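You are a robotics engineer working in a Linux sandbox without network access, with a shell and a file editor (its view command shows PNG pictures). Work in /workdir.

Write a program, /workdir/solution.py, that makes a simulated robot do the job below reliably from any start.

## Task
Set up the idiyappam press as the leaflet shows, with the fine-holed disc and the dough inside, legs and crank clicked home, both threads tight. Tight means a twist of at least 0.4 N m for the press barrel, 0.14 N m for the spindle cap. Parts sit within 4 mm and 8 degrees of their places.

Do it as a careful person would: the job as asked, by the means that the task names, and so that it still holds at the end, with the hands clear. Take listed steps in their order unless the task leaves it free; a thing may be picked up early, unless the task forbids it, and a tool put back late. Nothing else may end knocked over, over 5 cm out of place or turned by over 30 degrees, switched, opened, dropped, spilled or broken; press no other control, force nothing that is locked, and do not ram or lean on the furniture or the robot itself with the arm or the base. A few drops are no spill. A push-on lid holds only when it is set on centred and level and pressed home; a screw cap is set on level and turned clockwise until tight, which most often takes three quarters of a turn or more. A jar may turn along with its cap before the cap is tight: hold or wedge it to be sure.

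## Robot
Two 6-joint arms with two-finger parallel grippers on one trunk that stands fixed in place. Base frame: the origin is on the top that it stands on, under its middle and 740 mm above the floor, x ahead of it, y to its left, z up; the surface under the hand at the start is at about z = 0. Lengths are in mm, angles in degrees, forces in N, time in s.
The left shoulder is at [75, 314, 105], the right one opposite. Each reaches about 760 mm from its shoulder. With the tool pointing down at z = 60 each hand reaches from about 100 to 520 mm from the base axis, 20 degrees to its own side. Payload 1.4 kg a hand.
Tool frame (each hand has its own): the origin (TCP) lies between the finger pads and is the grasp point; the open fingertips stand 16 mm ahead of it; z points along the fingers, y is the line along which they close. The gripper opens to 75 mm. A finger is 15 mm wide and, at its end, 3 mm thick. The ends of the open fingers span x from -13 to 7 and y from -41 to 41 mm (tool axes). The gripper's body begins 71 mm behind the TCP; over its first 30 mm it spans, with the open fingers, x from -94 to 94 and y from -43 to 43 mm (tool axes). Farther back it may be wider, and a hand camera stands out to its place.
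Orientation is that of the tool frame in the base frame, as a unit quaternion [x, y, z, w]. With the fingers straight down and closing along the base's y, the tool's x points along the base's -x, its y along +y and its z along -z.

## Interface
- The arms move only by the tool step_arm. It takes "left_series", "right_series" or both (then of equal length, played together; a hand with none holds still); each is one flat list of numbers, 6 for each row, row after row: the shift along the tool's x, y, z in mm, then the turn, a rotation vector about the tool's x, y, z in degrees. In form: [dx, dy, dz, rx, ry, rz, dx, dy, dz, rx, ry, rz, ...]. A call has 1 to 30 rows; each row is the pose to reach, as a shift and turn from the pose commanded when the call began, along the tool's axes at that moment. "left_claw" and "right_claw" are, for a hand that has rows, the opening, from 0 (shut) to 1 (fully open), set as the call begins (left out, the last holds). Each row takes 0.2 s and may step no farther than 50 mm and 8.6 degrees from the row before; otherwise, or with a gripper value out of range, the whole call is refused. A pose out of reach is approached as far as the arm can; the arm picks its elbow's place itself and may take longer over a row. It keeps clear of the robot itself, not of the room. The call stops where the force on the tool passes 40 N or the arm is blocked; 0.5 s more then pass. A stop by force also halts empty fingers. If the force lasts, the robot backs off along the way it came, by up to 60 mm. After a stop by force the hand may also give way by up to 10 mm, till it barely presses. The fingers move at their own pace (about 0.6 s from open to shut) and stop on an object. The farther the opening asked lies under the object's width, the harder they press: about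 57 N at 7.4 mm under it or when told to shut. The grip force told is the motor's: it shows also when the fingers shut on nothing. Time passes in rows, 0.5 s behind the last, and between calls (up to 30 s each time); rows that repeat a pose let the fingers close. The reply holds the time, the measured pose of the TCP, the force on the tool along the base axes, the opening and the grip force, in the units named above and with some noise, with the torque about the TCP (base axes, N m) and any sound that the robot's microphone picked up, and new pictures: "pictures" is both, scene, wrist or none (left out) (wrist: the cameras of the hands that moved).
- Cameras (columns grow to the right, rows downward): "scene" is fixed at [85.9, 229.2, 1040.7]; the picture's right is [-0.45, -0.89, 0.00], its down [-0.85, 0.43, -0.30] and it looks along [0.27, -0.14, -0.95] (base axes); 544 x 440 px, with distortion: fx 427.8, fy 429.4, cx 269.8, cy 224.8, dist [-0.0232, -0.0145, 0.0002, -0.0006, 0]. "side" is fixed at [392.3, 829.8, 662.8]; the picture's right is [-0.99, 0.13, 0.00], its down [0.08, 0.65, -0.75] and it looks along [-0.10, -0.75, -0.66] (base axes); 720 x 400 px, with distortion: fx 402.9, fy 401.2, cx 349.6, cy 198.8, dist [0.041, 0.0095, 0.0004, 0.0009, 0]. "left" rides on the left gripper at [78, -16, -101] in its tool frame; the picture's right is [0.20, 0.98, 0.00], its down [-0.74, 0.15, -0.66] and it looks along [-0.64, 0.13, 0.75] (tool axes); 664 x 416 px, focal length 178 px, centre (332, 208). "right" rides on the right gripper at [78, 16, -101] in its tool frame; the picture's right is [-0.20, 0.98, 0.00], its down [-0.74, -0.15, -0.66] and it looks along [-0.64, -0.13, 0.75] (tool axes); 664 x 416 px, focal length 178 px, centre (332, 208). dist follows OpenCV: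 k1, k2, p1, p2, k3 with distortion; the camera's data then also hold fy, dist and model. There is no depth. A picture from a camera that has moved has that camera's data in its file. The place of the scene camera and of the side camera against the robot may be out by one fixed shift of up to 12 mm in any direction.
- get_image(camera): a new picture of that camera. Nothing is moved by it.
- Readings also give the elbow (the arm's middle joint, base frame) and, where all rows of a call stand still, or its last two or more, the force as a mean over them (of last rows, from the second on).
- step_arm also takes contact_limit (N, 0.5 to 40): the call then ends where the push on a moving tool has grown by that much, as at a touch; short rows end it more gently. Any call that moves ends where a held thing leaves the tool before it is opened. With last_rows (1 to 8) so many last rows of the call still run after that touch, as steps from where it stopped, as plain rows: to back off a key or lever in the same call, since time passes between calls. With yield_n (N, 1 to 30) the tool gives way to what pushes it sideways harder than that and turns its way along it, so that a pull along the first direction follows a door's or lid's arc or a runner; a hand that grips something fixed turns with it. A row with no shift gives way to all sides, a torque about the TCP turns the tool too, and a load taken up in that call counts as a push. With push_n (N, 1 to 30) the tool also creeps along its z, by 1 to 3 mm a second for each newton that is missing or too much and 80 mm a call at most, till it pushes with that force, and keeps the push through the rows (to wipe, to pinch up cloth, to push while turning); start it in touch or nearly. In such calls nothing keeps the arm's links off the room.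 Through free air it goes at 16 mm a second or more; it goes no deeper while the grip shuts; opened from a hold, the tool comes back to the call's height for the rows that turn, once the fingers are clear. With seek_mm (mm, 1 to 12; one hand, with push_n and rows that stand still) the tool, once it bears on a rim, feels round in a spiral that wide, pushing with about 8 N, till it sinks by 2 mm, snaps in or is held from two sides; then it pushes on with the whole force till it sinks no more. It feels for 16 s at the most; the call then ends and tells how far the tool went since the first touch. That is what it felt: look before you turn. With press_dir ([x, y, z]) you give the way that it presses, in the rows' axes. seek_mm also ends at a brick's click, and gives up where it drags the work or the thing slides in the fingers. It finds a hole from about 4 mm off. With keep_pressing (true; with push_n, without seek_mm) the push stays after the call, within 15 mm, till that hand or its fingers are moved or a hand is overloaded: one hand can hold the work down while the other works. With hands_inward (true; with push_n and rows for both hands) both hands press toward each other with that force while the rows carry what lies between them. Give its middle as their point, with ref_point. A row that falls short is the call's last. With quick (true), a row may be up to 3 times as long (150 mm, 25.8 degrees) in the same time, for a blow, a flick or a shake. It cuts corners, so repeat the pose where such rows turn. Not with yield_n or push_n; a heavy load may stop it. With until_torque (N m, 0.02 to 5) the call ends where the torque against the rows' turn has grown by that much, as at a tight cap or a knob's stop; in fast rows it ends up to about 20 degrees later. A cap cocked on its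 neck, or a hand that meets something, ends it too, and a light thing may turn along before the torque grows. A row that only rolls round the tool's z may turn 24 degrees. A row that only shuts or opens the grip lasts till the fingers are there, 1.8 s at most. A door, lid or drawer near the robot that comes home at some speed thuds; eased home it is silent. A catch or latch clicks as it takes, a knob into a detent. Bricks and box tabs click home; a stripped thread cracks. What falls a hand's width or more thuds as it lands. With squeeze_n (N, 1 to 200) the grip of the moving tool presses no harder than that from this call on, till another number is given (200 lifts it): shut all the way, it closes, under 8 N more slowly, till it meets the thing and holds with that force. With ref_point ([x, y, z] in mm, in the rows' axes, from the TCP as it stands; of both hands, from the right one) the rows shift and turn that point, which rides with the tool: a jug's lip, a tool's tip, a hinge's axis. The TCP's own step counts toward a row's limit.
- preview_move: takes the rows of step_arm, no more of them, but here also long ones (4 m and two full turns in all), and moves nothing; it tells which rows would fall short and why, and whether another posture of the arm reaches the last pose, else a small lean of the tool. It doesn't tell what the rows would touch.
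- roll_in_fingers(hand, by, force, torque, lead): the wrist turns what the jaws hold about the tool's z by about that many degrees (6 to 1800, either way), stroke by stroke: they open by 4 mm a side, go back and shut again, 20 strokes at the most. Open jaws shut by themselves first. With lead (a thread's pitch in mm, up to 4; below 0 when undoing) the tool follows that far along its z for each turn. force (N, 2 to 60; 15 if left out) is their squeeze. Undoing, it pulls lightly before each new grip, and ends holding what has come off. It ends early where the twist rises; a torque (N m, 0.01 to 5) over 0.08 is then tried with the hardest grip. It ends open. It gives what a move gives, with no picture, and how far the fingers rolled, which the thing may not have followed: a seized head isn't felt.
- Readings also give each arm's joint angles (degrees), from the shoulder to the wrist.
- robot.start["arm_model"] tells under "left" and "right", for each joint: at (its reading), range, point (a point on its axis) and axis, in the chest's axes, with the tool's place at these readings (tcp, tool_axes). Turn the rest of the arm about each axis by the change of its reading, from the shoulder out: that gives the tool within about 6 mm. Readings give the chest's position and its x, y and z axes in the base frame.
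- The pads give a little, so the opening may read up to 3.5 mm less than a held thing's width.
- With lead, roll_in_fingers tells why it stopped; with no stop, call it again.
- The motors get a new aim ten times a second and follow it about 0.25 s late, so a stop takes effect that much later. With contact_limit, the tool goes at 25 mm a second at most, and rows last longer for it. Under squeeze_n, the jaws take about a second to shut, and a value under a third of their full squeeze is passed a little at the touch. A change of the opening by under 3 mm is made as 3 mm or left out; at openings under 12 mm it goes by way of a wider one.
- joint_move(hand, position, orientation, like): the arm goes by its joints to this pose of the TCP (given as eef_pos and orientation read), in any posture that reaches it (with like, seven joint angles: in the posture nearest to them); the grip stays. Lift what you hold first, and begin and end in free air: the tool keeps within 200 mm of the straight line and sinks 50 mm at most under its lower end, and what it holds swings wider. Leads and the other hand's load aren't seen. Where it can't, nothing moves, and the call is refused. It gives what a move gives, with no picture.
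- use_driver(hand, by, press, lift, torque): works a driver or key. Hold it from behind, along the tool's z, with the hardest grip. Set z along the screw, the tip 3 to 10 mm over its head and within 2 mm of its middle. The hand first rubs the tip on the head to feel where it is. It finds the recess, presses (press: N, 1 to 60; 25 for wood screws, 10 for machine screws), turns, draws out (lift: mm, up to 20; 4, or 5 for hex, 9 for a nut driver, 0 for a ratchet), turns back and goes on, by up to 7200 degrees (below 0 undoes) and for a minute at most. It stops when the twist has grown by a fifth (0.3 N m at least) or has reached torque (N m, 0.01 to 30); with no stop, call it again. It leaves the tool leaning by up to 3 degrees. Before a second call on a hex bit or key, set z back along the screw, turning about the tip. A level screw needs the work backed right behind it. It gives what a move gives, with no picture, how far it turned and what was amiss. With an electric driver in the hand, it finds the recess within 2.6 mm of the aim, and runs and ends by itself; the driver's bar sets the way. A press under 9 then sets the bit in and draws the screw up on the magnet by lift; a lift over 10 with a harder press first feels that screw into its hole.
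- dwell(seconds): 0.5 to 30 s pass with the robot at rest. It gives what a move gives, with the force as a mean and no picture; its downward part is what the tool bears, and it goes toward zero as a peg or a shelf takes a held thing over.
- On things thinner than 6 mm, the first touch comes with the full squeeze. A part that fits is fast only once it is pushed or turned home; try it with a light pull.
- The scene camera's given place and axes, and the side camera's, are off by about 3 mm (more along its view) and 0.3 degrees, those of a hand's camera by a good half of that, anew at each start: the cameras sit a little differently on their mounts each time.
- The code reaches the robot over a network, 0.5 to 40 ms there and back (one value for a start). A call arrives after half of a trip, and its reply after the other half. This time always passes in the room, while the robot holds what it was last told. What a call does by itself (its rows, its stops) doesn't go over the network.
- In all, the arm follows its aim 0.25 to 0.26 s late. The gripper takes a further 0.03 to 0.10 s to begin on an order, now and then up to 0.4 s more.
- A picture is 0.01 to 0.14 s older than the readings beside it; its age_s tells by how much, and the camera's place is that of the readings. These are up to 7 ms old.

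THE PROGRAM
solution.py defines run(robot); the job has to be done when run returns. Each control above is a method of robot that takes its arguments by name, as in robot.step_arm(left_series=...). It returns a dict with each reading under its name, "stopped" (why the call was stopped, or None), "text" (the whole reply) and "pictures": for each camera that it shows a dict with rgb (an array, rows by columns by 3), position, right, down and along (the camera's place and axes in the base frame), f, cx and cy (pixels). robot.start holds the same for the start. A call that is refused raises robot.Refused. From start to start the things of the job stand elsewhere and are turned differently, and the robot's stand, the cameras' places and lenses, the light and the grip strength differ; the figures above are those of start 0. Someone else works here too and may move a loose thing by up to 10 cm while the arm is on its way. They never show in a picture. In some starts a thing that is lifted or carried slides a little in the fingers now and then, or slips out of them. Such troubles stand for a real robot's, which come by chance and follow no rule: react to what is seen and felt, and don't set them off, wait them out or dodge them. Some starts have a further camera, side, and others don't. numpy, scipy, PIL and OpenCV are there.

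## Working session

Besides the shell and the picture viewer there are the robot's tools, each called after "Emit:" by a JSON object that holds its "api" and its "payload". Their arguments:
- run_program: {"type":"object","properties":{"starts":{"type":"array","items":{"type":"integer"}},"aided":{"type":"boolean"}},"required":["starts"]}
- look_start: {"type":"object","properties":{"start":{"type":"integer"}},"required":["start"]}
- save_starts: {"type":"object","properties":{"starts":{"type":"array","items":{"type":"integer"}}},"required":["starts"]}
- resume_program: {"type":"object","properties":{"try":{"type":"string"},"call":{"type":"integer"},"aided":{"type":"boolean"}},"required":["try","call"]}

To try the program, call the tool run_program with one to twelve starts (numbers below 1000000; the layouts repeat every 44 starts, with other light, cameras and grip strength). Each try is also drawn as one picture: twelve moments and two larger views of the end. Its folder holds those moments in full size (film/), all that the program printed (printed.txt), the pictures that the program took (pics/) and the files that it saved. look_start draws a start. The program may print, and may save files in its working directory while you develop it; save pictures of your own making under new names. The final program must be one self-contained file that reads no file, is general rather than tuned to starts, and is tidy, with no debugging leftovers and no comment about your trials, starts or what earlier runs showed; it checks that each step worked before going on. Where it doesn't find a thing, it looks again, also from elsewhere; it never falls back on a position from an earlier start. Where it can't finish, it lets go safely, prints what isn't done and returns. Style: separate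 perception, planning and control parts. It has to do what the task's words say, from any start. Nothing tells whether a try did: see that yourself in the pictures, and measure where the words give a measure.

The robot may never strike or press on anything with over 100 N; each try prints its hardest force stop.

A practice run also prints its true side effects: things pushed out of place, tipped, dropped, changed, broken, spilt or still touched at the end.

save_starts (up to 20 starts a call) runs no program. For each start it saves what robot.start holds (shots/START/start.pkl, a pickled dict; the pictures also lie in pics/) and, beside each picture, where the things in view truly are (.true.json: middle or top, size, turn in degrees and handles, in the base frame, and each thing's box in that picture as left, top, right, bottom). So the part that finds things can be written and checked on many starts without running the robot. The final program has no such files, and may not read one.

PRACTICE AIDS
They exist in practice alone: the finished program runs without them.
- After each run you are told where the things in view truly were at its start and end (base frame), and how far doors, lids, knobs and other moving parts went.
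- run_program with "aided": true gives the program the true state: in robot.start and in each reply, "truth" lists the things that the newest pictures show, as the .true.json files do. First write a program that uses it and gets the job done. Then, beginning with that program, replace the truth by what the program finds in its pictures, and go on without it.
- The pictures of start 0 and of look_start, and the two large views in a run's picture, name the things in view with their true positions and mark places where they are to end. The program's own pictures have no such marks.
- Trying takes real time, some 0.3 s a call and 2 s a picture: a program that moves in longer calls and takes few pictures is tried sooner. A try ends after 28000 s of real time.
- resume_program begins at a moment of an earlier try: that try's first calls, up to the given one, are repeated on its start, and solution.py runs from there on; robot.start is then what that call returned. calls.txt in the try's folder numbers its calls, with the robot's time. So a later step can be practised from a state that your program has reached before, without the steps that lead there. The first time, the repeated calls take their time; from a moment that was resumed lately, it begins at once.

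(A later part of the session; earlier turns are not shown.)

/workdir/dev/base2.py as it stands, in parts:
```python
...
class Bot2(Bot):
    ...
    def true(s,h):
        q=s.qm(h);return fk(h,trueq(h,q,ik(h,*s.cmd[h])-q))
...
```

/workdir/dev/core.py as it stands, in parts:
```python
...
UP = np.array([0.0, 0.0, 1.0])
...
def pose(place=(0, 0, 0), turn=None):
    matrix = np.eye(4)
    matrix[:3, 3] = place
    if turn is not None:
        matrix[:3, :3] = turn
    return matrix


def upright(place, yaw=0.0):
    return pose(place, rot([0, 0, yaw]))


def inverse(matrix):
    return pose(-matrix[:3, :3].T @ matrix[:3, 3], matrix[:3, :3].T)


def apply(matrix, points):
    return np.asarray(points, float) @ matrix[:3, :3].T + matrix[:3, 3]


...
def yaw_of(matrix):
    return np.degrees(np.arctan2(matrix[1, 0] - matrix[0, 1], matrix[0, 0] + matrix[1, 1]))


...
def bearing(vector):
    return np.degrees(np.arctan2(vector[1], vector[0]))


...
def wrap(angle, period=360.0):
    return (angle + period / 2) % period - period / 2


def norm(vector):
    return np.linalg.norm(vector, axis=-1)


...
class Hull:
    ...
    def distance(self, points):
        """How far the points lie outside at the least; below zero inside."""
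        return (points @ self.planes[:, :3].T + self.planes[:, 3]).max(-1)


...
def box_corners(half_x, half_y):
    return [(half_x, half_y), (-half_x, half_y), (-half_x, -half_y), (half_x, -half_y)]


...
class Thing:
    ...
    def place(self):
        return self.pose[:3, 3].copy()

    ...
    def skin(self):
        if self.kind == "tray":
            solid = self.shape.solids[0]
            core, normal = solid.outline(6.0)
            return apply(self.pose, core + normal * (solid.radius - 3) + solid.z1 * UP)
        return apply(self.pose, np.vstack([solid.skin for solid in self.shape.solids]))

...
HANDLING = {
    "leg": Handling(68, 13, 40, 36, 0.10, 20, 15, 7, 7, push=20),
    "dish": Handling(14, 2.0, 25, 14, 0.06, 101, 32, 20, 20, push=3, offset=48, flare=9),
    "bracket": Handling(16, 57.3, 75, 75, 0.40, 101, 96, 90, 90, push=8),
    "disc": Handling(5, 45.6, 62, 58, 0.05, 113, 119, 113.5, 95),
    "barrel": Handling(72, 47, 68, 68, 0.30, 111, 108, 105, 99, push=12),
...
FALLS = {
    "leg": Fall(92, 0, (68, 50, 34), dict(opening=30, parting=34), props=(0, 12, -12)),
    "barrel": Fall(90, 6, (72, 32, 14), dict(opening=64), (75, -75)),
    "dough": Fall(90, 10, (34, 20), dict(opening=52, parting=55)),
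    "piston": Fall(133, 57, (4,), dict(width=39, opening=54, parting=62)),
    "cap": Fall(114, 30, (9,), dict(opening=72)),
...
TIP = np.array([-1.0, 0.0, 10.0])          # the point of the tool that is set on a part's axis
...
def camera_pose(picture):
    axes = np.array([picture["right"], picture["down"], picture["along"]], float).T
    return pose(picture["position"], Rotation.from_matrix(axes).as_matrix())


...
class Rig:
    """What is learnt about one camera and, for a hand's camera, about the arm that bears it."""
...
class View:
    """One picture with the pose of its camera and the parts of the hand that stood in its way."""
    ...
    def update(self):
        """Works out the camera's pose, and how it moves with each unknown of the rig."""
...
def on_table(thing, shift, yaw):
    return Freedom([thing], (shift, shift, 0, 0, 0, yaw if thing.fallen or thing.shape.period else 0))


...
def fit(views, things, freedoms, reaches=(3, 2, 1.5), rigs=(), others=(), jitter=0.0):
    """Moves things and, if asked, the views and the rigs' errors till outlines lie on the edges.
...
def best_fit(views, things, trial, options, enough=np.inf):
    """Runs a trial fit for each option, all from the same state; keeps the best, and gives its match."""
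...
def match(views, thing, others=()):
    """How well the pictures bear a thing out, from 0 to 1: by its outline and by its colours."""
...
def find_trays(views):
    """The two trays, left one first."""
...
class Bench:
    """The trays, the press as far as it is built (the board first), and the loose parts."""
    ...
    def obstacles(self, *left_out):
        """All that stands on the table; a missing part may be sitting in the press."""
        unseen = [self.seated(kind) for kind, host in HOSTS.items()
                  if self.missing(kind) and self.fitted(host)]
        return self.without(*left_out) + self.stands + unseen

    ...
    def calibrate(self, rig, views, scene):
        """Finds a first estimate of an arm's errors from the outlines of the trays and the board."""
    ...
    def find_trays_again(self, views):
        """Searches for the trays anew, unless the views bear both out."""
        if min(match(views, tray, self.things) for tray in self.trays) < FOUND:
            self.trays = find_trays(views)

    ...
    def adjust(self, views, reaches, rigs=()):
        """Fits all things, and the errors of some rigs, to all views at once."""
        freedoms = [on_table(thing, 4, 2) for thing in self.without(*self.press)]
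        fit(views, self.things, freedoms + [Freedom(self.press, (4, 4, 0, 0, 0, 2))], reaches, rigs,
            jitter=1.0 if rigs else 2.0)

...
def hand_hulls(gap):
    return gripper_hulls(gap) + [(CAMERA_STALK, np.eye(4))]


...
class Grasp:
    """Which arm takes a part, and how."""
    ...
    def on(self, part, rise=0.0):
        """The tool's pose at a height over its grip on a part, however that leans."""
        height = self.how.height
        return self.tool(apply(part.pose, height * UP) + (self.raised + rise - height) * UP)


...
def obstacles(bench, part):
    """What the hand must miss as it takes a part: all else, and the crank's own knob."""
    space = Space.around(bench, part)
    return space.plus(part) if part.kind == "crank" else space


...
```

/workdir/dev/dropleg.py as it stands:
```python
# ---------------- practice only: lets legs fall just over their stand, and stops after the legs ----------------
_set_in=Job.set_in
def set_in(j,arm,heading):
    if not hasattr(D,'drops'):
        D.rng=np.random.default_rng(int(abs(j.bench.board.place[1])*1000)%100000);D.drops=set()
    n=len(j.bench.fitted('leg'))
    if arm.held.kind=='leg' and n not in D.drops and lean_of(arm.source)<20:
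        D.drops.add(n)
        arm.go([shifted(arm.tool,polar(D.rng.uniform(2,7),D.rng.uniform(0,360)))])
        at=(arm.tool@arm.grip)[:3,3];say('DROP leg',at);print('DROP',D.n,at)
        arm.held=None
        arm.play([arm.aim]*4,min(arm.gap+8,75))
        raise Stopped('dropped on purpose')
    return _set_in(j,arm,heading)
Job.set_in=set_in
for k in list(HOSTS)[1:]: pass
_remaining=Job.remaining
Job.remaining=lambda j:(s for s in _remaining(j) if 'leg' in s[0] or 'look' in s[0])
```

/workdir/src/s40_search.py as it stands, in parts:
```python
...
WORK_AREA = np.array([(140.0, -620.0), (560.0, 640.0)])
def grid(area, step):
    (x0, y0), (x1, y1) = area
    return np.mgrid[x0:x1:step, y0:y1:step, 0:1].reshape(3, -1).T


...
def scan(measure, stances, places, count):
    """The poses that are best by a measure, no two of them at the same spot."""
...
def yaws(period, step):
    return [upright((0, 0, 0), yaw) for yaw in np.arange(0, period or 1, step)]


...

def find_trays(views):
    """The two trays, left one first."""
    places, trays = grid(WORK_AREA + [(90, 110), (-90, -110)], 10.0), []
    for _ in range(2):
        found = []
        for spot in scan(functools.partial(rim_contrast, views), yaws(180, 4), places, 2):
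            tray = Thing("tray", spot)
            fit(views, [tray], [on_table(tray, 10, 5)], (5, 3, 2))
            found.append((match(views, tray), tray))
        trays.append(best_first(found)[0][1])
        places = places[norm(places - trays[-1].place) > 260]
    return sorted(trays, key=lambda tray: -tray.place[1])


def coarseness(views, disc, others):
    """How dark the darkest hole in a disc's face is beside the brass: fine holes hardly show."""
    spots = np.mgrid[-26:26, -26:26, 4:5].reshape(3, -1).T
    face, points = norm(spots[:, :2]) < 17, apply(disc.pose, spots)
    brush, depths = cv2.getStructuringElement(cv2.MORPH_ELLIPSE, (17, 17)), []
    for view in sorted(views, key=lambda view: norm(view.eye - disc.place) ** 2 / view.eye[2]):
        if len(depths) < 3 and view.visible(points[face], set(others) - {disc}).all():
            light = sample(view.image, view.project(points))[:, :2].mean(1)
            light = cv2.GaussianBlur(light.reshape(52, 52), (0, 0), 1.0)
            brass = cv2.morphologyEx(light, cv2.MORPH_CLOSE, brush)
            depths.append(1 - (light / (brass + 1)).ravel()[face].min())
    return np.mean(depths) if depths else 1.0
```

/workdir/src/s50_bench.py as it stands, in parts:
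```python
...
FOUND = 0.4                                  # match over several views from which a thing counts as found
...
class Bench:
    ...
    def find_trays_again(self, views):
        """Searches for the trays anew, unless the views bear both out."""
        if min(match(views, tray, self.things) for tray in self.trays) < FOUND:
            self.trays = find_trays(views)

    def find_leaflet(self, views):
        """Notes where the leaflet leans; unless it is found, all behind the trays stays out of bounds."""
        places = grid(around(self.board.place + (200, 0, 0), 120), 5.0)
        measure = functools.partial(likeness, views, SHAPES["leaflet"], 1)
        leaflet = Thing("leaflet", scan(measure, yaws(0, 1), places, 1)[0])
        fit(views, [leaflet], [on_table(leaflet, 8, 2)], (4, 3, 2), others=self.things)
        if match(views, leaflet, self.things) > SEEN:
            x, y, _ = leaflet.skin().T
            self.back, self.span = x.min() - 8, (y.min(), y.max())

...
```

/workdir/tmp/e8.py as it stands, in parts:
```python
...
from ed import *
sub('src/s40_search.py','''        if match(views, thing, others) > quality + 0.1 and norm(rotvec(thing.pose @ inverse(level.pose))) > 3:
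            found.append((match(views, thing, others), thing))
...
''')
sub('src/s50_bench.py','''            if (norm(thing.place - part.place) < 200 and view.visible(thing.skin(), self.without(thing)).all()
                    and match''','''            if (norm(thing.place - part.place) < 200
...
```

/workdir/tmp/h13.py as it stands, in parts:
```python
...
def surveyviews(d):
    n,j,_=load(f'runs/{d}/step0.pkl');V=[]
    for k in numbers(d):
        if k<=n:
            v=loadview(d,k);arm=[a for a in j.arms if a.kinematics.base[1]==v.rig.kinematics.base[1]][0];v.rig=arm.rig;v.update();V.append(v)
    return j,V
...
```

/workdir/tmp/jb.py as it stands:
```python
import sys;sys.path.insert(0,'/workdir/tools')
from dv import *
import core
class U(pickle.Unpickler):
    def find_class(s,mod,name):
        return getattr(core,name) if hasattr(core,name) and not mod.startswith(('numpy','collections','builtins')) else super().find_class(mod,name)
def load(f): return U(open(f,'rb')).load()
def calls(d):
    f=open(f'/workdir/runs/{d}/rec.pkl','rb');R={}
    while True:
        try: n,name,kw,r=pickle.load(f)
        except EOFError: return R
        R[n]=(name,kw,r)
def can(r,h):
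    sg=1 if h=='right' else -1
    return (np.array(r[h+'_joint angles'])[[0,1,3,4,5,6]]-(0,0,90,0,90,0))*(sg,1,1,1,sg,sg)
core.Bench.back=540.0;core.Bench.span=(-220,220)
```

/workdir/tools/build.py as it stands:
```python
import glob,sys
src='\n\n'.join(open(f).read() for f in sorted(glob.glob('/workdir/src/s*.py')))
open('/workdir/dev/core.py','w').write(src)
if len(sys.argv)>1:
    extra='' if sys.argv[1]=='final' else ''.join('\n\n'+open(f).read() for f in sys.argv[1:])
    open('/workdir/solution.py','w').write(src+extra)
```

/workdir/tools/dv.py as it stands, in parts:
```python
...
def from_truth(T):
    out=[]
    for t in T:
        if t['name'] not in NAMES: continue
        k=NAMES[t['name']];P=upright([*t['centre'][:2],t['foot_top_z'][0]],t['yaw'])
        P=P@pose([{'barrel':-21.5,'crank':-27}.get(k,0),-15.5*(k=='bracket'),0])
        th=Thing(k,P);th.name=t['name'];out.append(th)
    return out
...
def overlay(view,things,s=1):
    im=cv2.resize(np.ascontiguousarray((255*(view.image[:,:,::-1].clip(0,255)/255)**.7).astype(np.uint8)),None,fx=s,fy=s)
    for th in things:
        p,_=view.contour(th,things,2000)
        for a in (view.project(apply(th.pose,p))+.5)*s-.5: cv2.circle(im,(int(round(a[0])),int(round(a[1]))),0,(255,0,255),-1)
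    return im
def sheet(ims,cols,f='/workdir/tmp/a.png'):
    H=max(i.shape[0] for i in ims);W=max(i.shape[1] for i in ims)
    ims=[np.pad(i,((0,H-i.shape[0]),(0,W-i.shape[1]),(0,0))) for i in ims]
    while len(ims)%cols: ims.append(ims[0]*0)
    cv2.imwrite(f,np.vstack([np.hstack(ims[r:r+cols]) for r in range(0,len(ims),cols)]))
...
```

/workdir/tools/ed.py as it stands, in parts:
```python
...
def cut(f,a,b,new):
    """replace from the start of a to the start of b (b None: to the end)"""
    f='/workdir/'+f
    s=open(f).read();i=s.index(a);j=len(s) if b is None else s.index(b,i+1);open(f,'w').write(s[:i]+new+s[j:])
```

```bash
cd /workdir && export OMP_NUM_THREADS=1 && cat > tmp/h17.py <<'E'
import sys;sys.path.insert(0,'tmp')
from jb import *
j,V,T,S=load('tmp/L_315_227.pkl');b=j.bench;b.back,b.span=517,(-21,401)
x=[x for x in b.loose if x.fallen][0];arm=j.arms[0]
print([(t.kind,t.place.round().tolist(),round(yaw_of(t.pose))) for t in b.trays+b.stands])
print([t for t in T if 'leg' in t['name'] and t.get('tilt')])
how=replace(HANDLING['leg'],height=34,**FALLS['leg'].grip)
g=Grasp(arm,how,bearing(x.pose[:3,2]),18,1,max(x.skin()[:,2].min()+10.5-apply(x.pose,34*UP)[2],0));t=g.on(x);print(apply(t,TIP))
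for th in b.obstacles():
    P=th.skin();P=P[P[:,2]>apply(t,TIP)[2]-7]
    if len(P):
        d=np.array([h.distance(apply(inverse(t@f),P)) for h,f in hand_hulls(30)])
        if d.min()<8: print(th.kind,d.min(1),P[d.min(0).argmin()])
V.sort(key=lambda v:norm(v.eye-x.place))
sheet([overlay(v,b.things+b.stands) for v in V[:2]],2)
E
python tmp/h17.py; grep -n "def sheet" -A8 tools/dv.py; grep -n "def overlay" -A10 tools/dv.py
```

```text
[('tray', [361.0, 433.0, 0.0], 9), ('tray', [353.0, -114.0, -0.0], 86), ('leg stand', [441.0, 455.0, 0.0], 9), ('leg stand', [433.0, 509.0, 0.0], 9), ('leg stand', [424.0, 564.0, 0.0], 9), ('disc stand', [265.0, -88.0, 0.0], 86), ('disc stand', [271.0, -8.0, 0.0], 86), ('disc stand', [259.0, -168.0, 0.0], 86)]
[{'name': 'press leg', 'centre': [490.0, 470.0, 15.0], 'size': [19.0, 19.0, 94.0], 'yaw': 136.0, 'tilt': 104, 'foot_top_z': [-9.0, 39.0]}]
[481.94 456.52  18.22]
leg [ 5.95  5.95 43.75 76.75 72.75] [473.46 441.3   22.83]
leg stand [-1.07 13.96 44.52 76.41 72.41] [464.69 469.73  20.  ]
31:def sheet(ims,cols,f='/workdir/tmp/a.png'):
32-    H=max(i.shape[0] for i in ims);W=max(i.shape[1] for i in ims)
33-    ims=[np.pad(i,((0,H-i.shape[0]),(0,W-i.shape[1]),(0,0))) for i in ims]
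34-    while len(ims)%cols: ims.append(ims[0]*0)
35-    cv2.imwrite(f,np.vstack([np.hstack(ims[r:r+cols]) for r in range(0,len(ims),cols)]))
36-def label(im,t): cv2.putText(im,str(t),(4,14),0,.45,(0,0,255));return im
37-KIN={'left':Kinematics([60,300,105]),'right':Kinematics([60,-300,105])}
38-def oldviews(run,lenses,tags=None):
39-    import kin
25:def overlay(view,things,s=1):
26-    im=cv2.resize(np.ascontiguousarray((255*(view.image[:,:,::-1].clip(0,255)/255)**.7).astype(np.uint8)),None,fx=s,fy=s)
27-    for th in things:
28-        p,_=view.contour(th,things,2000)
29-        for a in (view.project(apply(th.pose,p))+.5)*s-.5: cv2.circle(im,(int(round(a[0])),int(round(a[1]))),0,(255,0,255),-1)
30-    return im
31-def sheet(ims,cols,f='/workdir/tmp/a.png'):
32-    H=max(i.shape[0] for i in ims);W=max(i.shape[1] for i in ims)
33-    ims=[np.pad(i,((0,H-i.shape[0]),(0,W-i.shape[1]),(0,0))) for i in ims]
34-    while len(ims)%cols: ims.append(ims[0]*0)
35-    cv2.imwrite(f,np.vstack([np.hstack(ims[r:r+cols]) for r in range(0,len(ims),cols)]))
```

View /workdir/tmp/a.png

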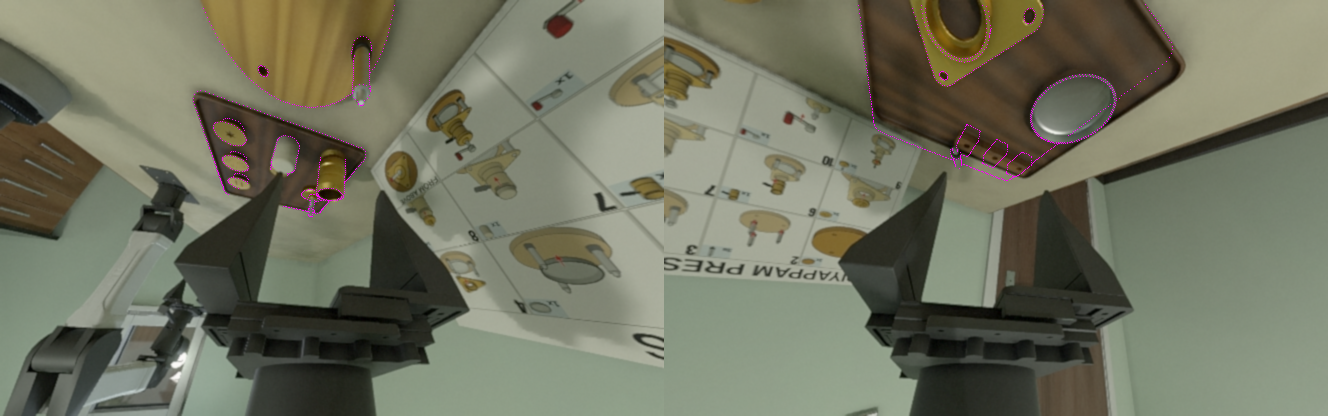

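```bash
cd /workdir && export OMP_NUM_THREADS=1 && grep -h "found tray" runs/038_start315/out.txt | cut -c1-150; python - <<'E'
import re,glob
bad=0;n=0
for f in sorted(glob.glob('runs/03*/out.txt')+glob.glob('runs/02*/out.txt')):
    for l in open(f):
        if 'found tray' in l:
            m=re.search(r'err\[(.*?)\] yaw(\S+)',l)
            if not m: continue
            n+=1
            if abs(float(m[2]))>3: print(f,l.strip()[:120])
print(n)
E
```

```text
  49  found tray@[361.1 432.    0. ] err[ 21.1 -20.    0. ] yaw-89.9 tilt 0.0/0
  49  found tray@[ 353.2 -114.7   -0. ] err[ 2.2 -8.7 -0. ] yaw-0.3 tilt 0.0/0
runs/021_start3/out.txt 48  found tray@[ 322.6 -299.6    0. ] err[ -38.4 -526.6    0. ] yaw5.2 tilt 0.0/0
runs/022_start3/out.txt 48  found tray@[ 322.6 -299.5    0. ] err[ -38.4 -526.5    0. ] yaw5.2 tilt 0.0/0
runs/022_start5/out.txt 48  found tray@[ 369.7 -398.7    0. ] err[  65.7 -573.7    0. ] yaw14.3 tilt 0.0/0
runs/023_start5/out.txt 48  found tray@[ 369.7 -398.7    0. ] err[  65.7 -573.7    0. ] yaw14.3 tilt 0.0/0
runs/023_start9/out.txt 48  found tray@[ 342.  -405.8    0. ] err[   5.  -563.8    0. ] yaw-5.1 tilt 0.0/0
runs/024_start10/out.txt 48  found tray@[ 339.5 -422.5    0. ] err[   9.5 -587.5    0. ] yaw-5.4 tilt 0.0/0
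runs/024_start16/out.txt 48  found tray@[ 349.3 -395.4    0. ] err[  35.3 -570.4    0. ] yaw3.6 tilt 0.0/0
runs/025_start16/out.txt 47  found tray@[ 349.3 -395.3    0. ] err[  35.3 -570.3    0. ] yaw3.7 tilt 0.0/0
runs/025_start47/out.txt 47  found tray@[ 324.1 -297.5    0. ] err[ -36.9 -524.5    0. ] yaw5.2 tilt 0.0/0
runs/025_start49/out.txt 47  found tray@[ 358.8 -399.9    0. ] err[  54.8 -574.9    0. ] yaw14.2 tilt 0.0/0
runs/026_start52/out.txt 96  found tray@[ 343.3 -214.7    0. ] err[-19.7  -4.7   0. ] yaw89.8 tilt 0.0/0
runs/026_start53/out.txt 47  found tray@[ 347.9 -409.8    0. ] err[  10.9 -567.8    0. ] yaw-5.1 tilt 0.0/0
runs/026_start54/out.txt 47  found tray@[ 322.  -409.9    0. ] err[  -8.  -574.9    0. ] yaw-5.1 tilt 0.0/0
runs/030_start142/out.txt 47  found tray@[ 329.4 -408.5    0. ] err[  -0.6 -573.5    0. ] yaw-5.2 tilt 0.0/0
runs/030_start97/out.txt 47  found tray@[ 328.4 -401.9    0. ] err[  -8.6 -559.9    0. ] yaw-5.3 tilt 0.0/0
runs/030_start98/out.txt 47  found tray@[ 326.4 -420.8    0. ] err[  -3.6 -585.8    0. ] yaw-5.2 tilt 0.0/0
runs/032_start142/out.txt 49  found tray@[ 329.4 -408.5    0. ] err[  -0.6 -573.5    0. ] yaw-5.2 tilt 0.0/0
runs/032_start181/out.txt 49  found tray@[ 356.6 -409.1    0. ] err[  52.6 -584.1    0. ] yaw14.2 tilt 0.0/0
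runs/033_start223/out.txt 49  found tray@[ 311.4 -304.7    0. ] err[ -49.6 -531.7    0. ] yaw5.0 tilt 0.0/0
runs/033_start236/out.txt 49  found tray@[ 344.2 -400.5    0. ] err[  30.2 -575.5    0. ] yaw3.3 tilt 0.0/0
runs/034_start269/out.txt 48  found tray@[ 361.4 -397.1    0. ] err[  57.4 -572.1    0. ] yaw14.4 tilt 0.0/0
runs/034_start273/out.txt 50  found tray@[ 352.8 -408.     0. ] err[  15.8 -566.     0. ] yaw-5.3 tilt 0.0/0
runs/034_start274/out.txt 48  found tray@[ 337.5 -416.     0. ] err[   7.5 -581.     0. ] yaw-5.5 tilt 0.0/0
runs/035_start269/out.txt 48  found tray@[ 361.3 -397.1    0. ] err[  57.3 -572.1    0. ] yaw14.4 tilt 0.0/0
runs/035_start273/out.txt 50  found tray@[ 352.8 -408.     0. ] err[  15.8 -566.     0. ] yaw-5.3 tilt 0.0/0
runs/035_start274/out.txt 48  found tray@[ 337.5 -416.     0. ] err[   7.5 -581.     0. ] yaw-5.5 tilt 0.0/0
runs/036_start324/out.txt 49  found tray@[ 337.8 -406.2    0. ] err[  23.8 -581.2    0. ] yaw3.3 tilt 0.0/0
runs/037_start311/out.txt 50  found tray@[ 319.2 -298.8   -0. ] err[ -41.8 -525.8   -0. ] yaw4.9 tilt 0.0/0
runs/037_start313/out.txt 50  found tray@[ 362.8 -400.6    0. ] err[  58.8 -575.6    0. ] yaw14.5 tilt 0.0/0
runs/038_start315/out.txt 49  found tray@[361.1 432.    0. ] err[ 21.1 -20.    0. ] yaw-89.9 tilt 0.0/0
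runs/038_start317/out.txt 50  found tray@[ 340.9 -412.1    0. ] err[   3.9 -570.1    0. ] yaw-5.3 tilt 0.0/0
runs/038_start318/out.txt 48  found tray@[ 330.6 -411.2    0. ] err[   0.6 -576.2    0. ] yaw-5.2 tilt 0.0/0
212
```

```bash
cd /workdir && export OMP_NUM_THREADS=1 && cat > tmp/h18.py <<'E'
import sys;sys.path.insert(0,'tmp')
from jb import *
from h13 import surveyviews
for d in sys.argv[1:]:
    j,V=surveyviews(d);b=j.bench;V=[b.first_scene]+V;t0=time.time()
    new=find_trays(V);t1=time.time()-t0;out=[]
    for a,n in zip(b.trays,new):
        alts=[]
        for sx,sy in itertools.product((15,-15),(15,-15)):
            t=Thing('tray',n.pose@upright((sx,sy,0),90));fit(V,[t],[on_table(t,10,5)],(5,3,2));alts.append(match(V,t))
        out.append(f'old {match(V,a):.2f} new {match(V,n):.2f} turn {wrap(yaw_of(a.pose)-yaw_of(n.pose),180):.0f} d {norm(a.place-n.place):.0f} alt {max(alts):.2f}')
    print(d,*out,round(t1),sep=' | ')
E
python tmp/h18.py 038_start315 026_start52 037_start309 037_start310 037_start311 037_start312 037_start313 038_start314 038_start316 038_start317 2>&1 | tail -12
```

```text
038_start315 | old 0.41 new 0.67 turn -90 d 21 alt 0.48 | old 0.54 new 0.35 turn 1 d 3 alt 0.34 | 33
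Traceback (most recent call last):
  File "/workdir/tmp/h18.py", line 5, in <module>
    j,V=surveyviews(d);b=j.bench;V=[b.first_scene]+V;t0=time.time()
                                    ^^^^^^^^^^^^^
AttributeError: 'Bench' object has no attribute 'first_scene'
```

```bash
cd /workdir && export OMP_NUM_THREADS=1 && python - <<'E'
import sys;sys.path.insert(0,'tools')
from ed import *
cut('src/s40_search.py','def find_trays(views):','def coarseness(','''def fit_tray(views, tray, others=()):
    """Fits a tray as it lies and, as it is nearly square, crosswise in each corner; gives the match."""
    def trial(turn):
        tray.pose = tray.pose @ turn
        fit(views, [tray], [on_table(tray, 10, 5)], (5, 3, 2), others=others)
        return match(views, tray, others)

    crosswise = [upright((x, y, 0), 90) for x, y in box_corners(15, 15)]
    return best_fit(views, [tray], trial, [np.eye(4), *crosswise])


def find_trays(views):
    """The two trays, left one first."""
    places, trays = grid(WORK_AREA + [(90, 110), (-90, -110)], 10.0), []
    for _ in range(2):
        spots = scan(functools.partial(rim_contrast, views), yaws(180, 4), places, 2)
        trays.append(max((Thing("tray", spot) for spot in spots), key=lambda tray: fit_tray(views, tray)))
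        places = places[norm(places - trays[-1].place) > 260]
    return sorted(trays, key=lambda tray: -tray.place[1])


''')
cut('src/s50_bench.py','''        """Searches for the trays anew, unless''','''    def find_leaflet''','''        """Refits the trays, and searches for them anew unless the views bear both out."""
        if min(fit_tray(views, tray, self.things) for tray in self.trays) < FOUND:
            self.trays = find_trays(views)

''')
E
python tools/build.py; ls shots | wc -l; ls shots/0 shots/0/pics; sed -n 1,24p tools/dv.py
```

```text
80
shots/0:
pics
start.pkl

shots/0/pics:
000_left.json
000_left.png
000_left.true.json
000_right.json
000_right.png
000_right.true.json
000_scene.json
000_scene.png
000_scene.true.json
000_side.json
000_side.png
000_side.true.json
"""dev helpers on top of core"""
import sys,pickle,json,glob,time
sys.path.insert(0,'/workdir/dev');sys.path.insert(0,'/workdir/tools')
from core import *
np.set_printoptions(precision=2,suppress=True,linewidth=200)
NAMES={'round press board':'board','noodle dish':'dish','three-cornered bracket':'bracket','rice dough roll':'dough','brass piston':'piston','press leg':'leg','press barrel':'barrel','spindle cap':'cap','press crank':'crank','dark tray':'tray','fine-holed disc':'disc','slotted disc':'disc','star-holed disc':'disc'}
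def from_truth(T):
    out=[]
    for t in T:
        if t['name'] not in NAMES: continue
        k=NAMES[t['name']];P=upright([*t['centre'][:2],t['foot_top_z'][0]],t['yaw'])
        P=P@pose([{'barrel':-21.5,'crank':-27}.get(k,0),-15.5*(k=='bracket'),0])
        th=Thing(k,P);th.name=t['name'];out.append(th)
    return out
def virtual(view,X,half=60,s=6,things=(),others=(),gamma=.7,up=UP):
    c=view.eye;X=np.array(X,float);z=X-c;D=norm(z);z=z/D
    x=np.cross(z,up);x/=norm(x);y=np.cross(z,x)
    n=int(half*s);g=(np.arange(2*n)-n)/s;u,v=np.meshgrid(g,g)
    im=sample(view.image,view.project(X+u[...,None]*x+v[...,None]*y),cv2.INTER_CUBIC)[:,:,::-1]
    im=np.ascontiguousarray((255*(im.clip(0,255)/255)**gamma).astype(np.uint8))
    for th in things:
        p,_=view.contour(th,[*things,*others],2000);w=apply(th.pose,p)-c
        for a in np.c_[w@x,w@y]/(w@z)[:,None]*D*s+n: cv2.circle(im,(int(round(a[0])),int(round(a[1]))),1 if s>3 else 0,(255,0,255),-1)
    return im
```

```bash
cd /workdir && export OMP_NUM_THREADS=1 && cat > tmp/h19.py <<'E'
"""scene-only: board and trays on the saved starts"""
import sys;sys.path.insert(0,'tmp')
from jb import *
import os
bad=0;t0=time.time();Q=[]
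for s in sorted(os.listdir('shots'),key=int)[int(sys.argv[1])::int(sys.argv[2])]:
    p=pickle.load(open(f'shots/{s}/start.pkl','rb'))['pictures']['scene'];T=json.load(open(f'shots/{s}/pics/000_scene.true.json'))
    T=T if isinstance(T,list) else next(v for v in T.values() if isinstance(v,list))
    v=View(p,Rig(camera_pose(p)))
    try: b=Bench(v)
    except Setback as e: print(s,e);continue
    tr=[t for t in from_truth(T) if t.kind=='tray']
    for t in b.trays:
        n=min(tr,key=lambda u:norm(u.place-t.place));e=wrap(yaw_of(t.pose)-yaw_of(n.pose),180);Q.append(match([v],t))
        if abs(e)>3 or norm(t.place-n.place)>18: print(s,len(tr),(t.place-n.place).round(),round(e),round(Q[-1],2))
print(len(Q),np.percentile(Q,[0,10,50]),time.time()-t0)
E
timeout 570 python tmp/h19.py 0 2
```

```text
16 2 [16. 23.  0.] 90 0.3
60 2 [-17.  -6.  -0.] 0 0.38
96 2 [-12. -14.  -0.] 0 0.58
98 the board is not in sight
142 2 [11. -4.  0.] 90 0.42
184 2 [15. 10.  0.] 90 0.39
78 [0.3  0.43 0.6 ] 114.0104067325592
```

```bash
cd /workdir && export OMP_NUM_THREADS=1 && cat > tmp/h20.py <<'E'
"""replay of the survey from recorded views"""
import sys;sys.path.insert(0,'tmp')
from jb import *
from h13 import surveyviews
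def replay(d,full):
    j,V=surveyviews(d);old=j.bench;S=old.first_scene
    S.rig.errors[:]=0;S.update();b=Bench(S)
    rep=lambda:[(round(wrap(yaw_of(a.pose)-yaw_of(n.pose),180)),round(norm(a.place-n.place))) for a,n in zip(b.trays,old.trays)]
    out=[rep()]
    if full:
        for arm in j.arms: b.calibrate(arm.rig,[v for v in V if v.rig is arm.rig],S)
        rigs=[S.rig]+[a.rig for a in j.arms]
        b.find_trays_again([S,*V]);b.adjust([S,*V],(4,3,2),rigs);out+=[rep(),[round(match([S,*V],t),2) for t in b.trays]]
    return out
for d in sys.argv[2:]:
    t0=time.time();r=replay(d.split('/')[-1],int(sys.argv[1]))
    if int(sys.argv[1]) or any(abs(a)>2 or e>12 for a,e in r[0]): print(d,*r,round(time.time()-t0))
E
timeout 570 python tmp/h20.py 0 runs/03[3-8]_*; python tmp/h20.py 1 runs/038_start315 runs/038_start314
```

```text
runs/033_start176 [(-90, 24), (0, 3)] 4
runs/038_start314 [(-90, 27), (0, 3)] 3
runs/038_start315 [(0, 3), (0, 2)] [(90, 22), (0, 0)] [0.72, 0.61] 9
runs/038_start314 [(-90, 27), (0, 3)] [(0, 1), (0, 1)] [0.69, 0.55] 9
```

```bash
cd /workdir && export OMP_NUM_THREADS=1 && python tools/build.py dev/wrap.py dev/dropleg.py && python -m py_compile solution.py
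```

```text
(no output)
```

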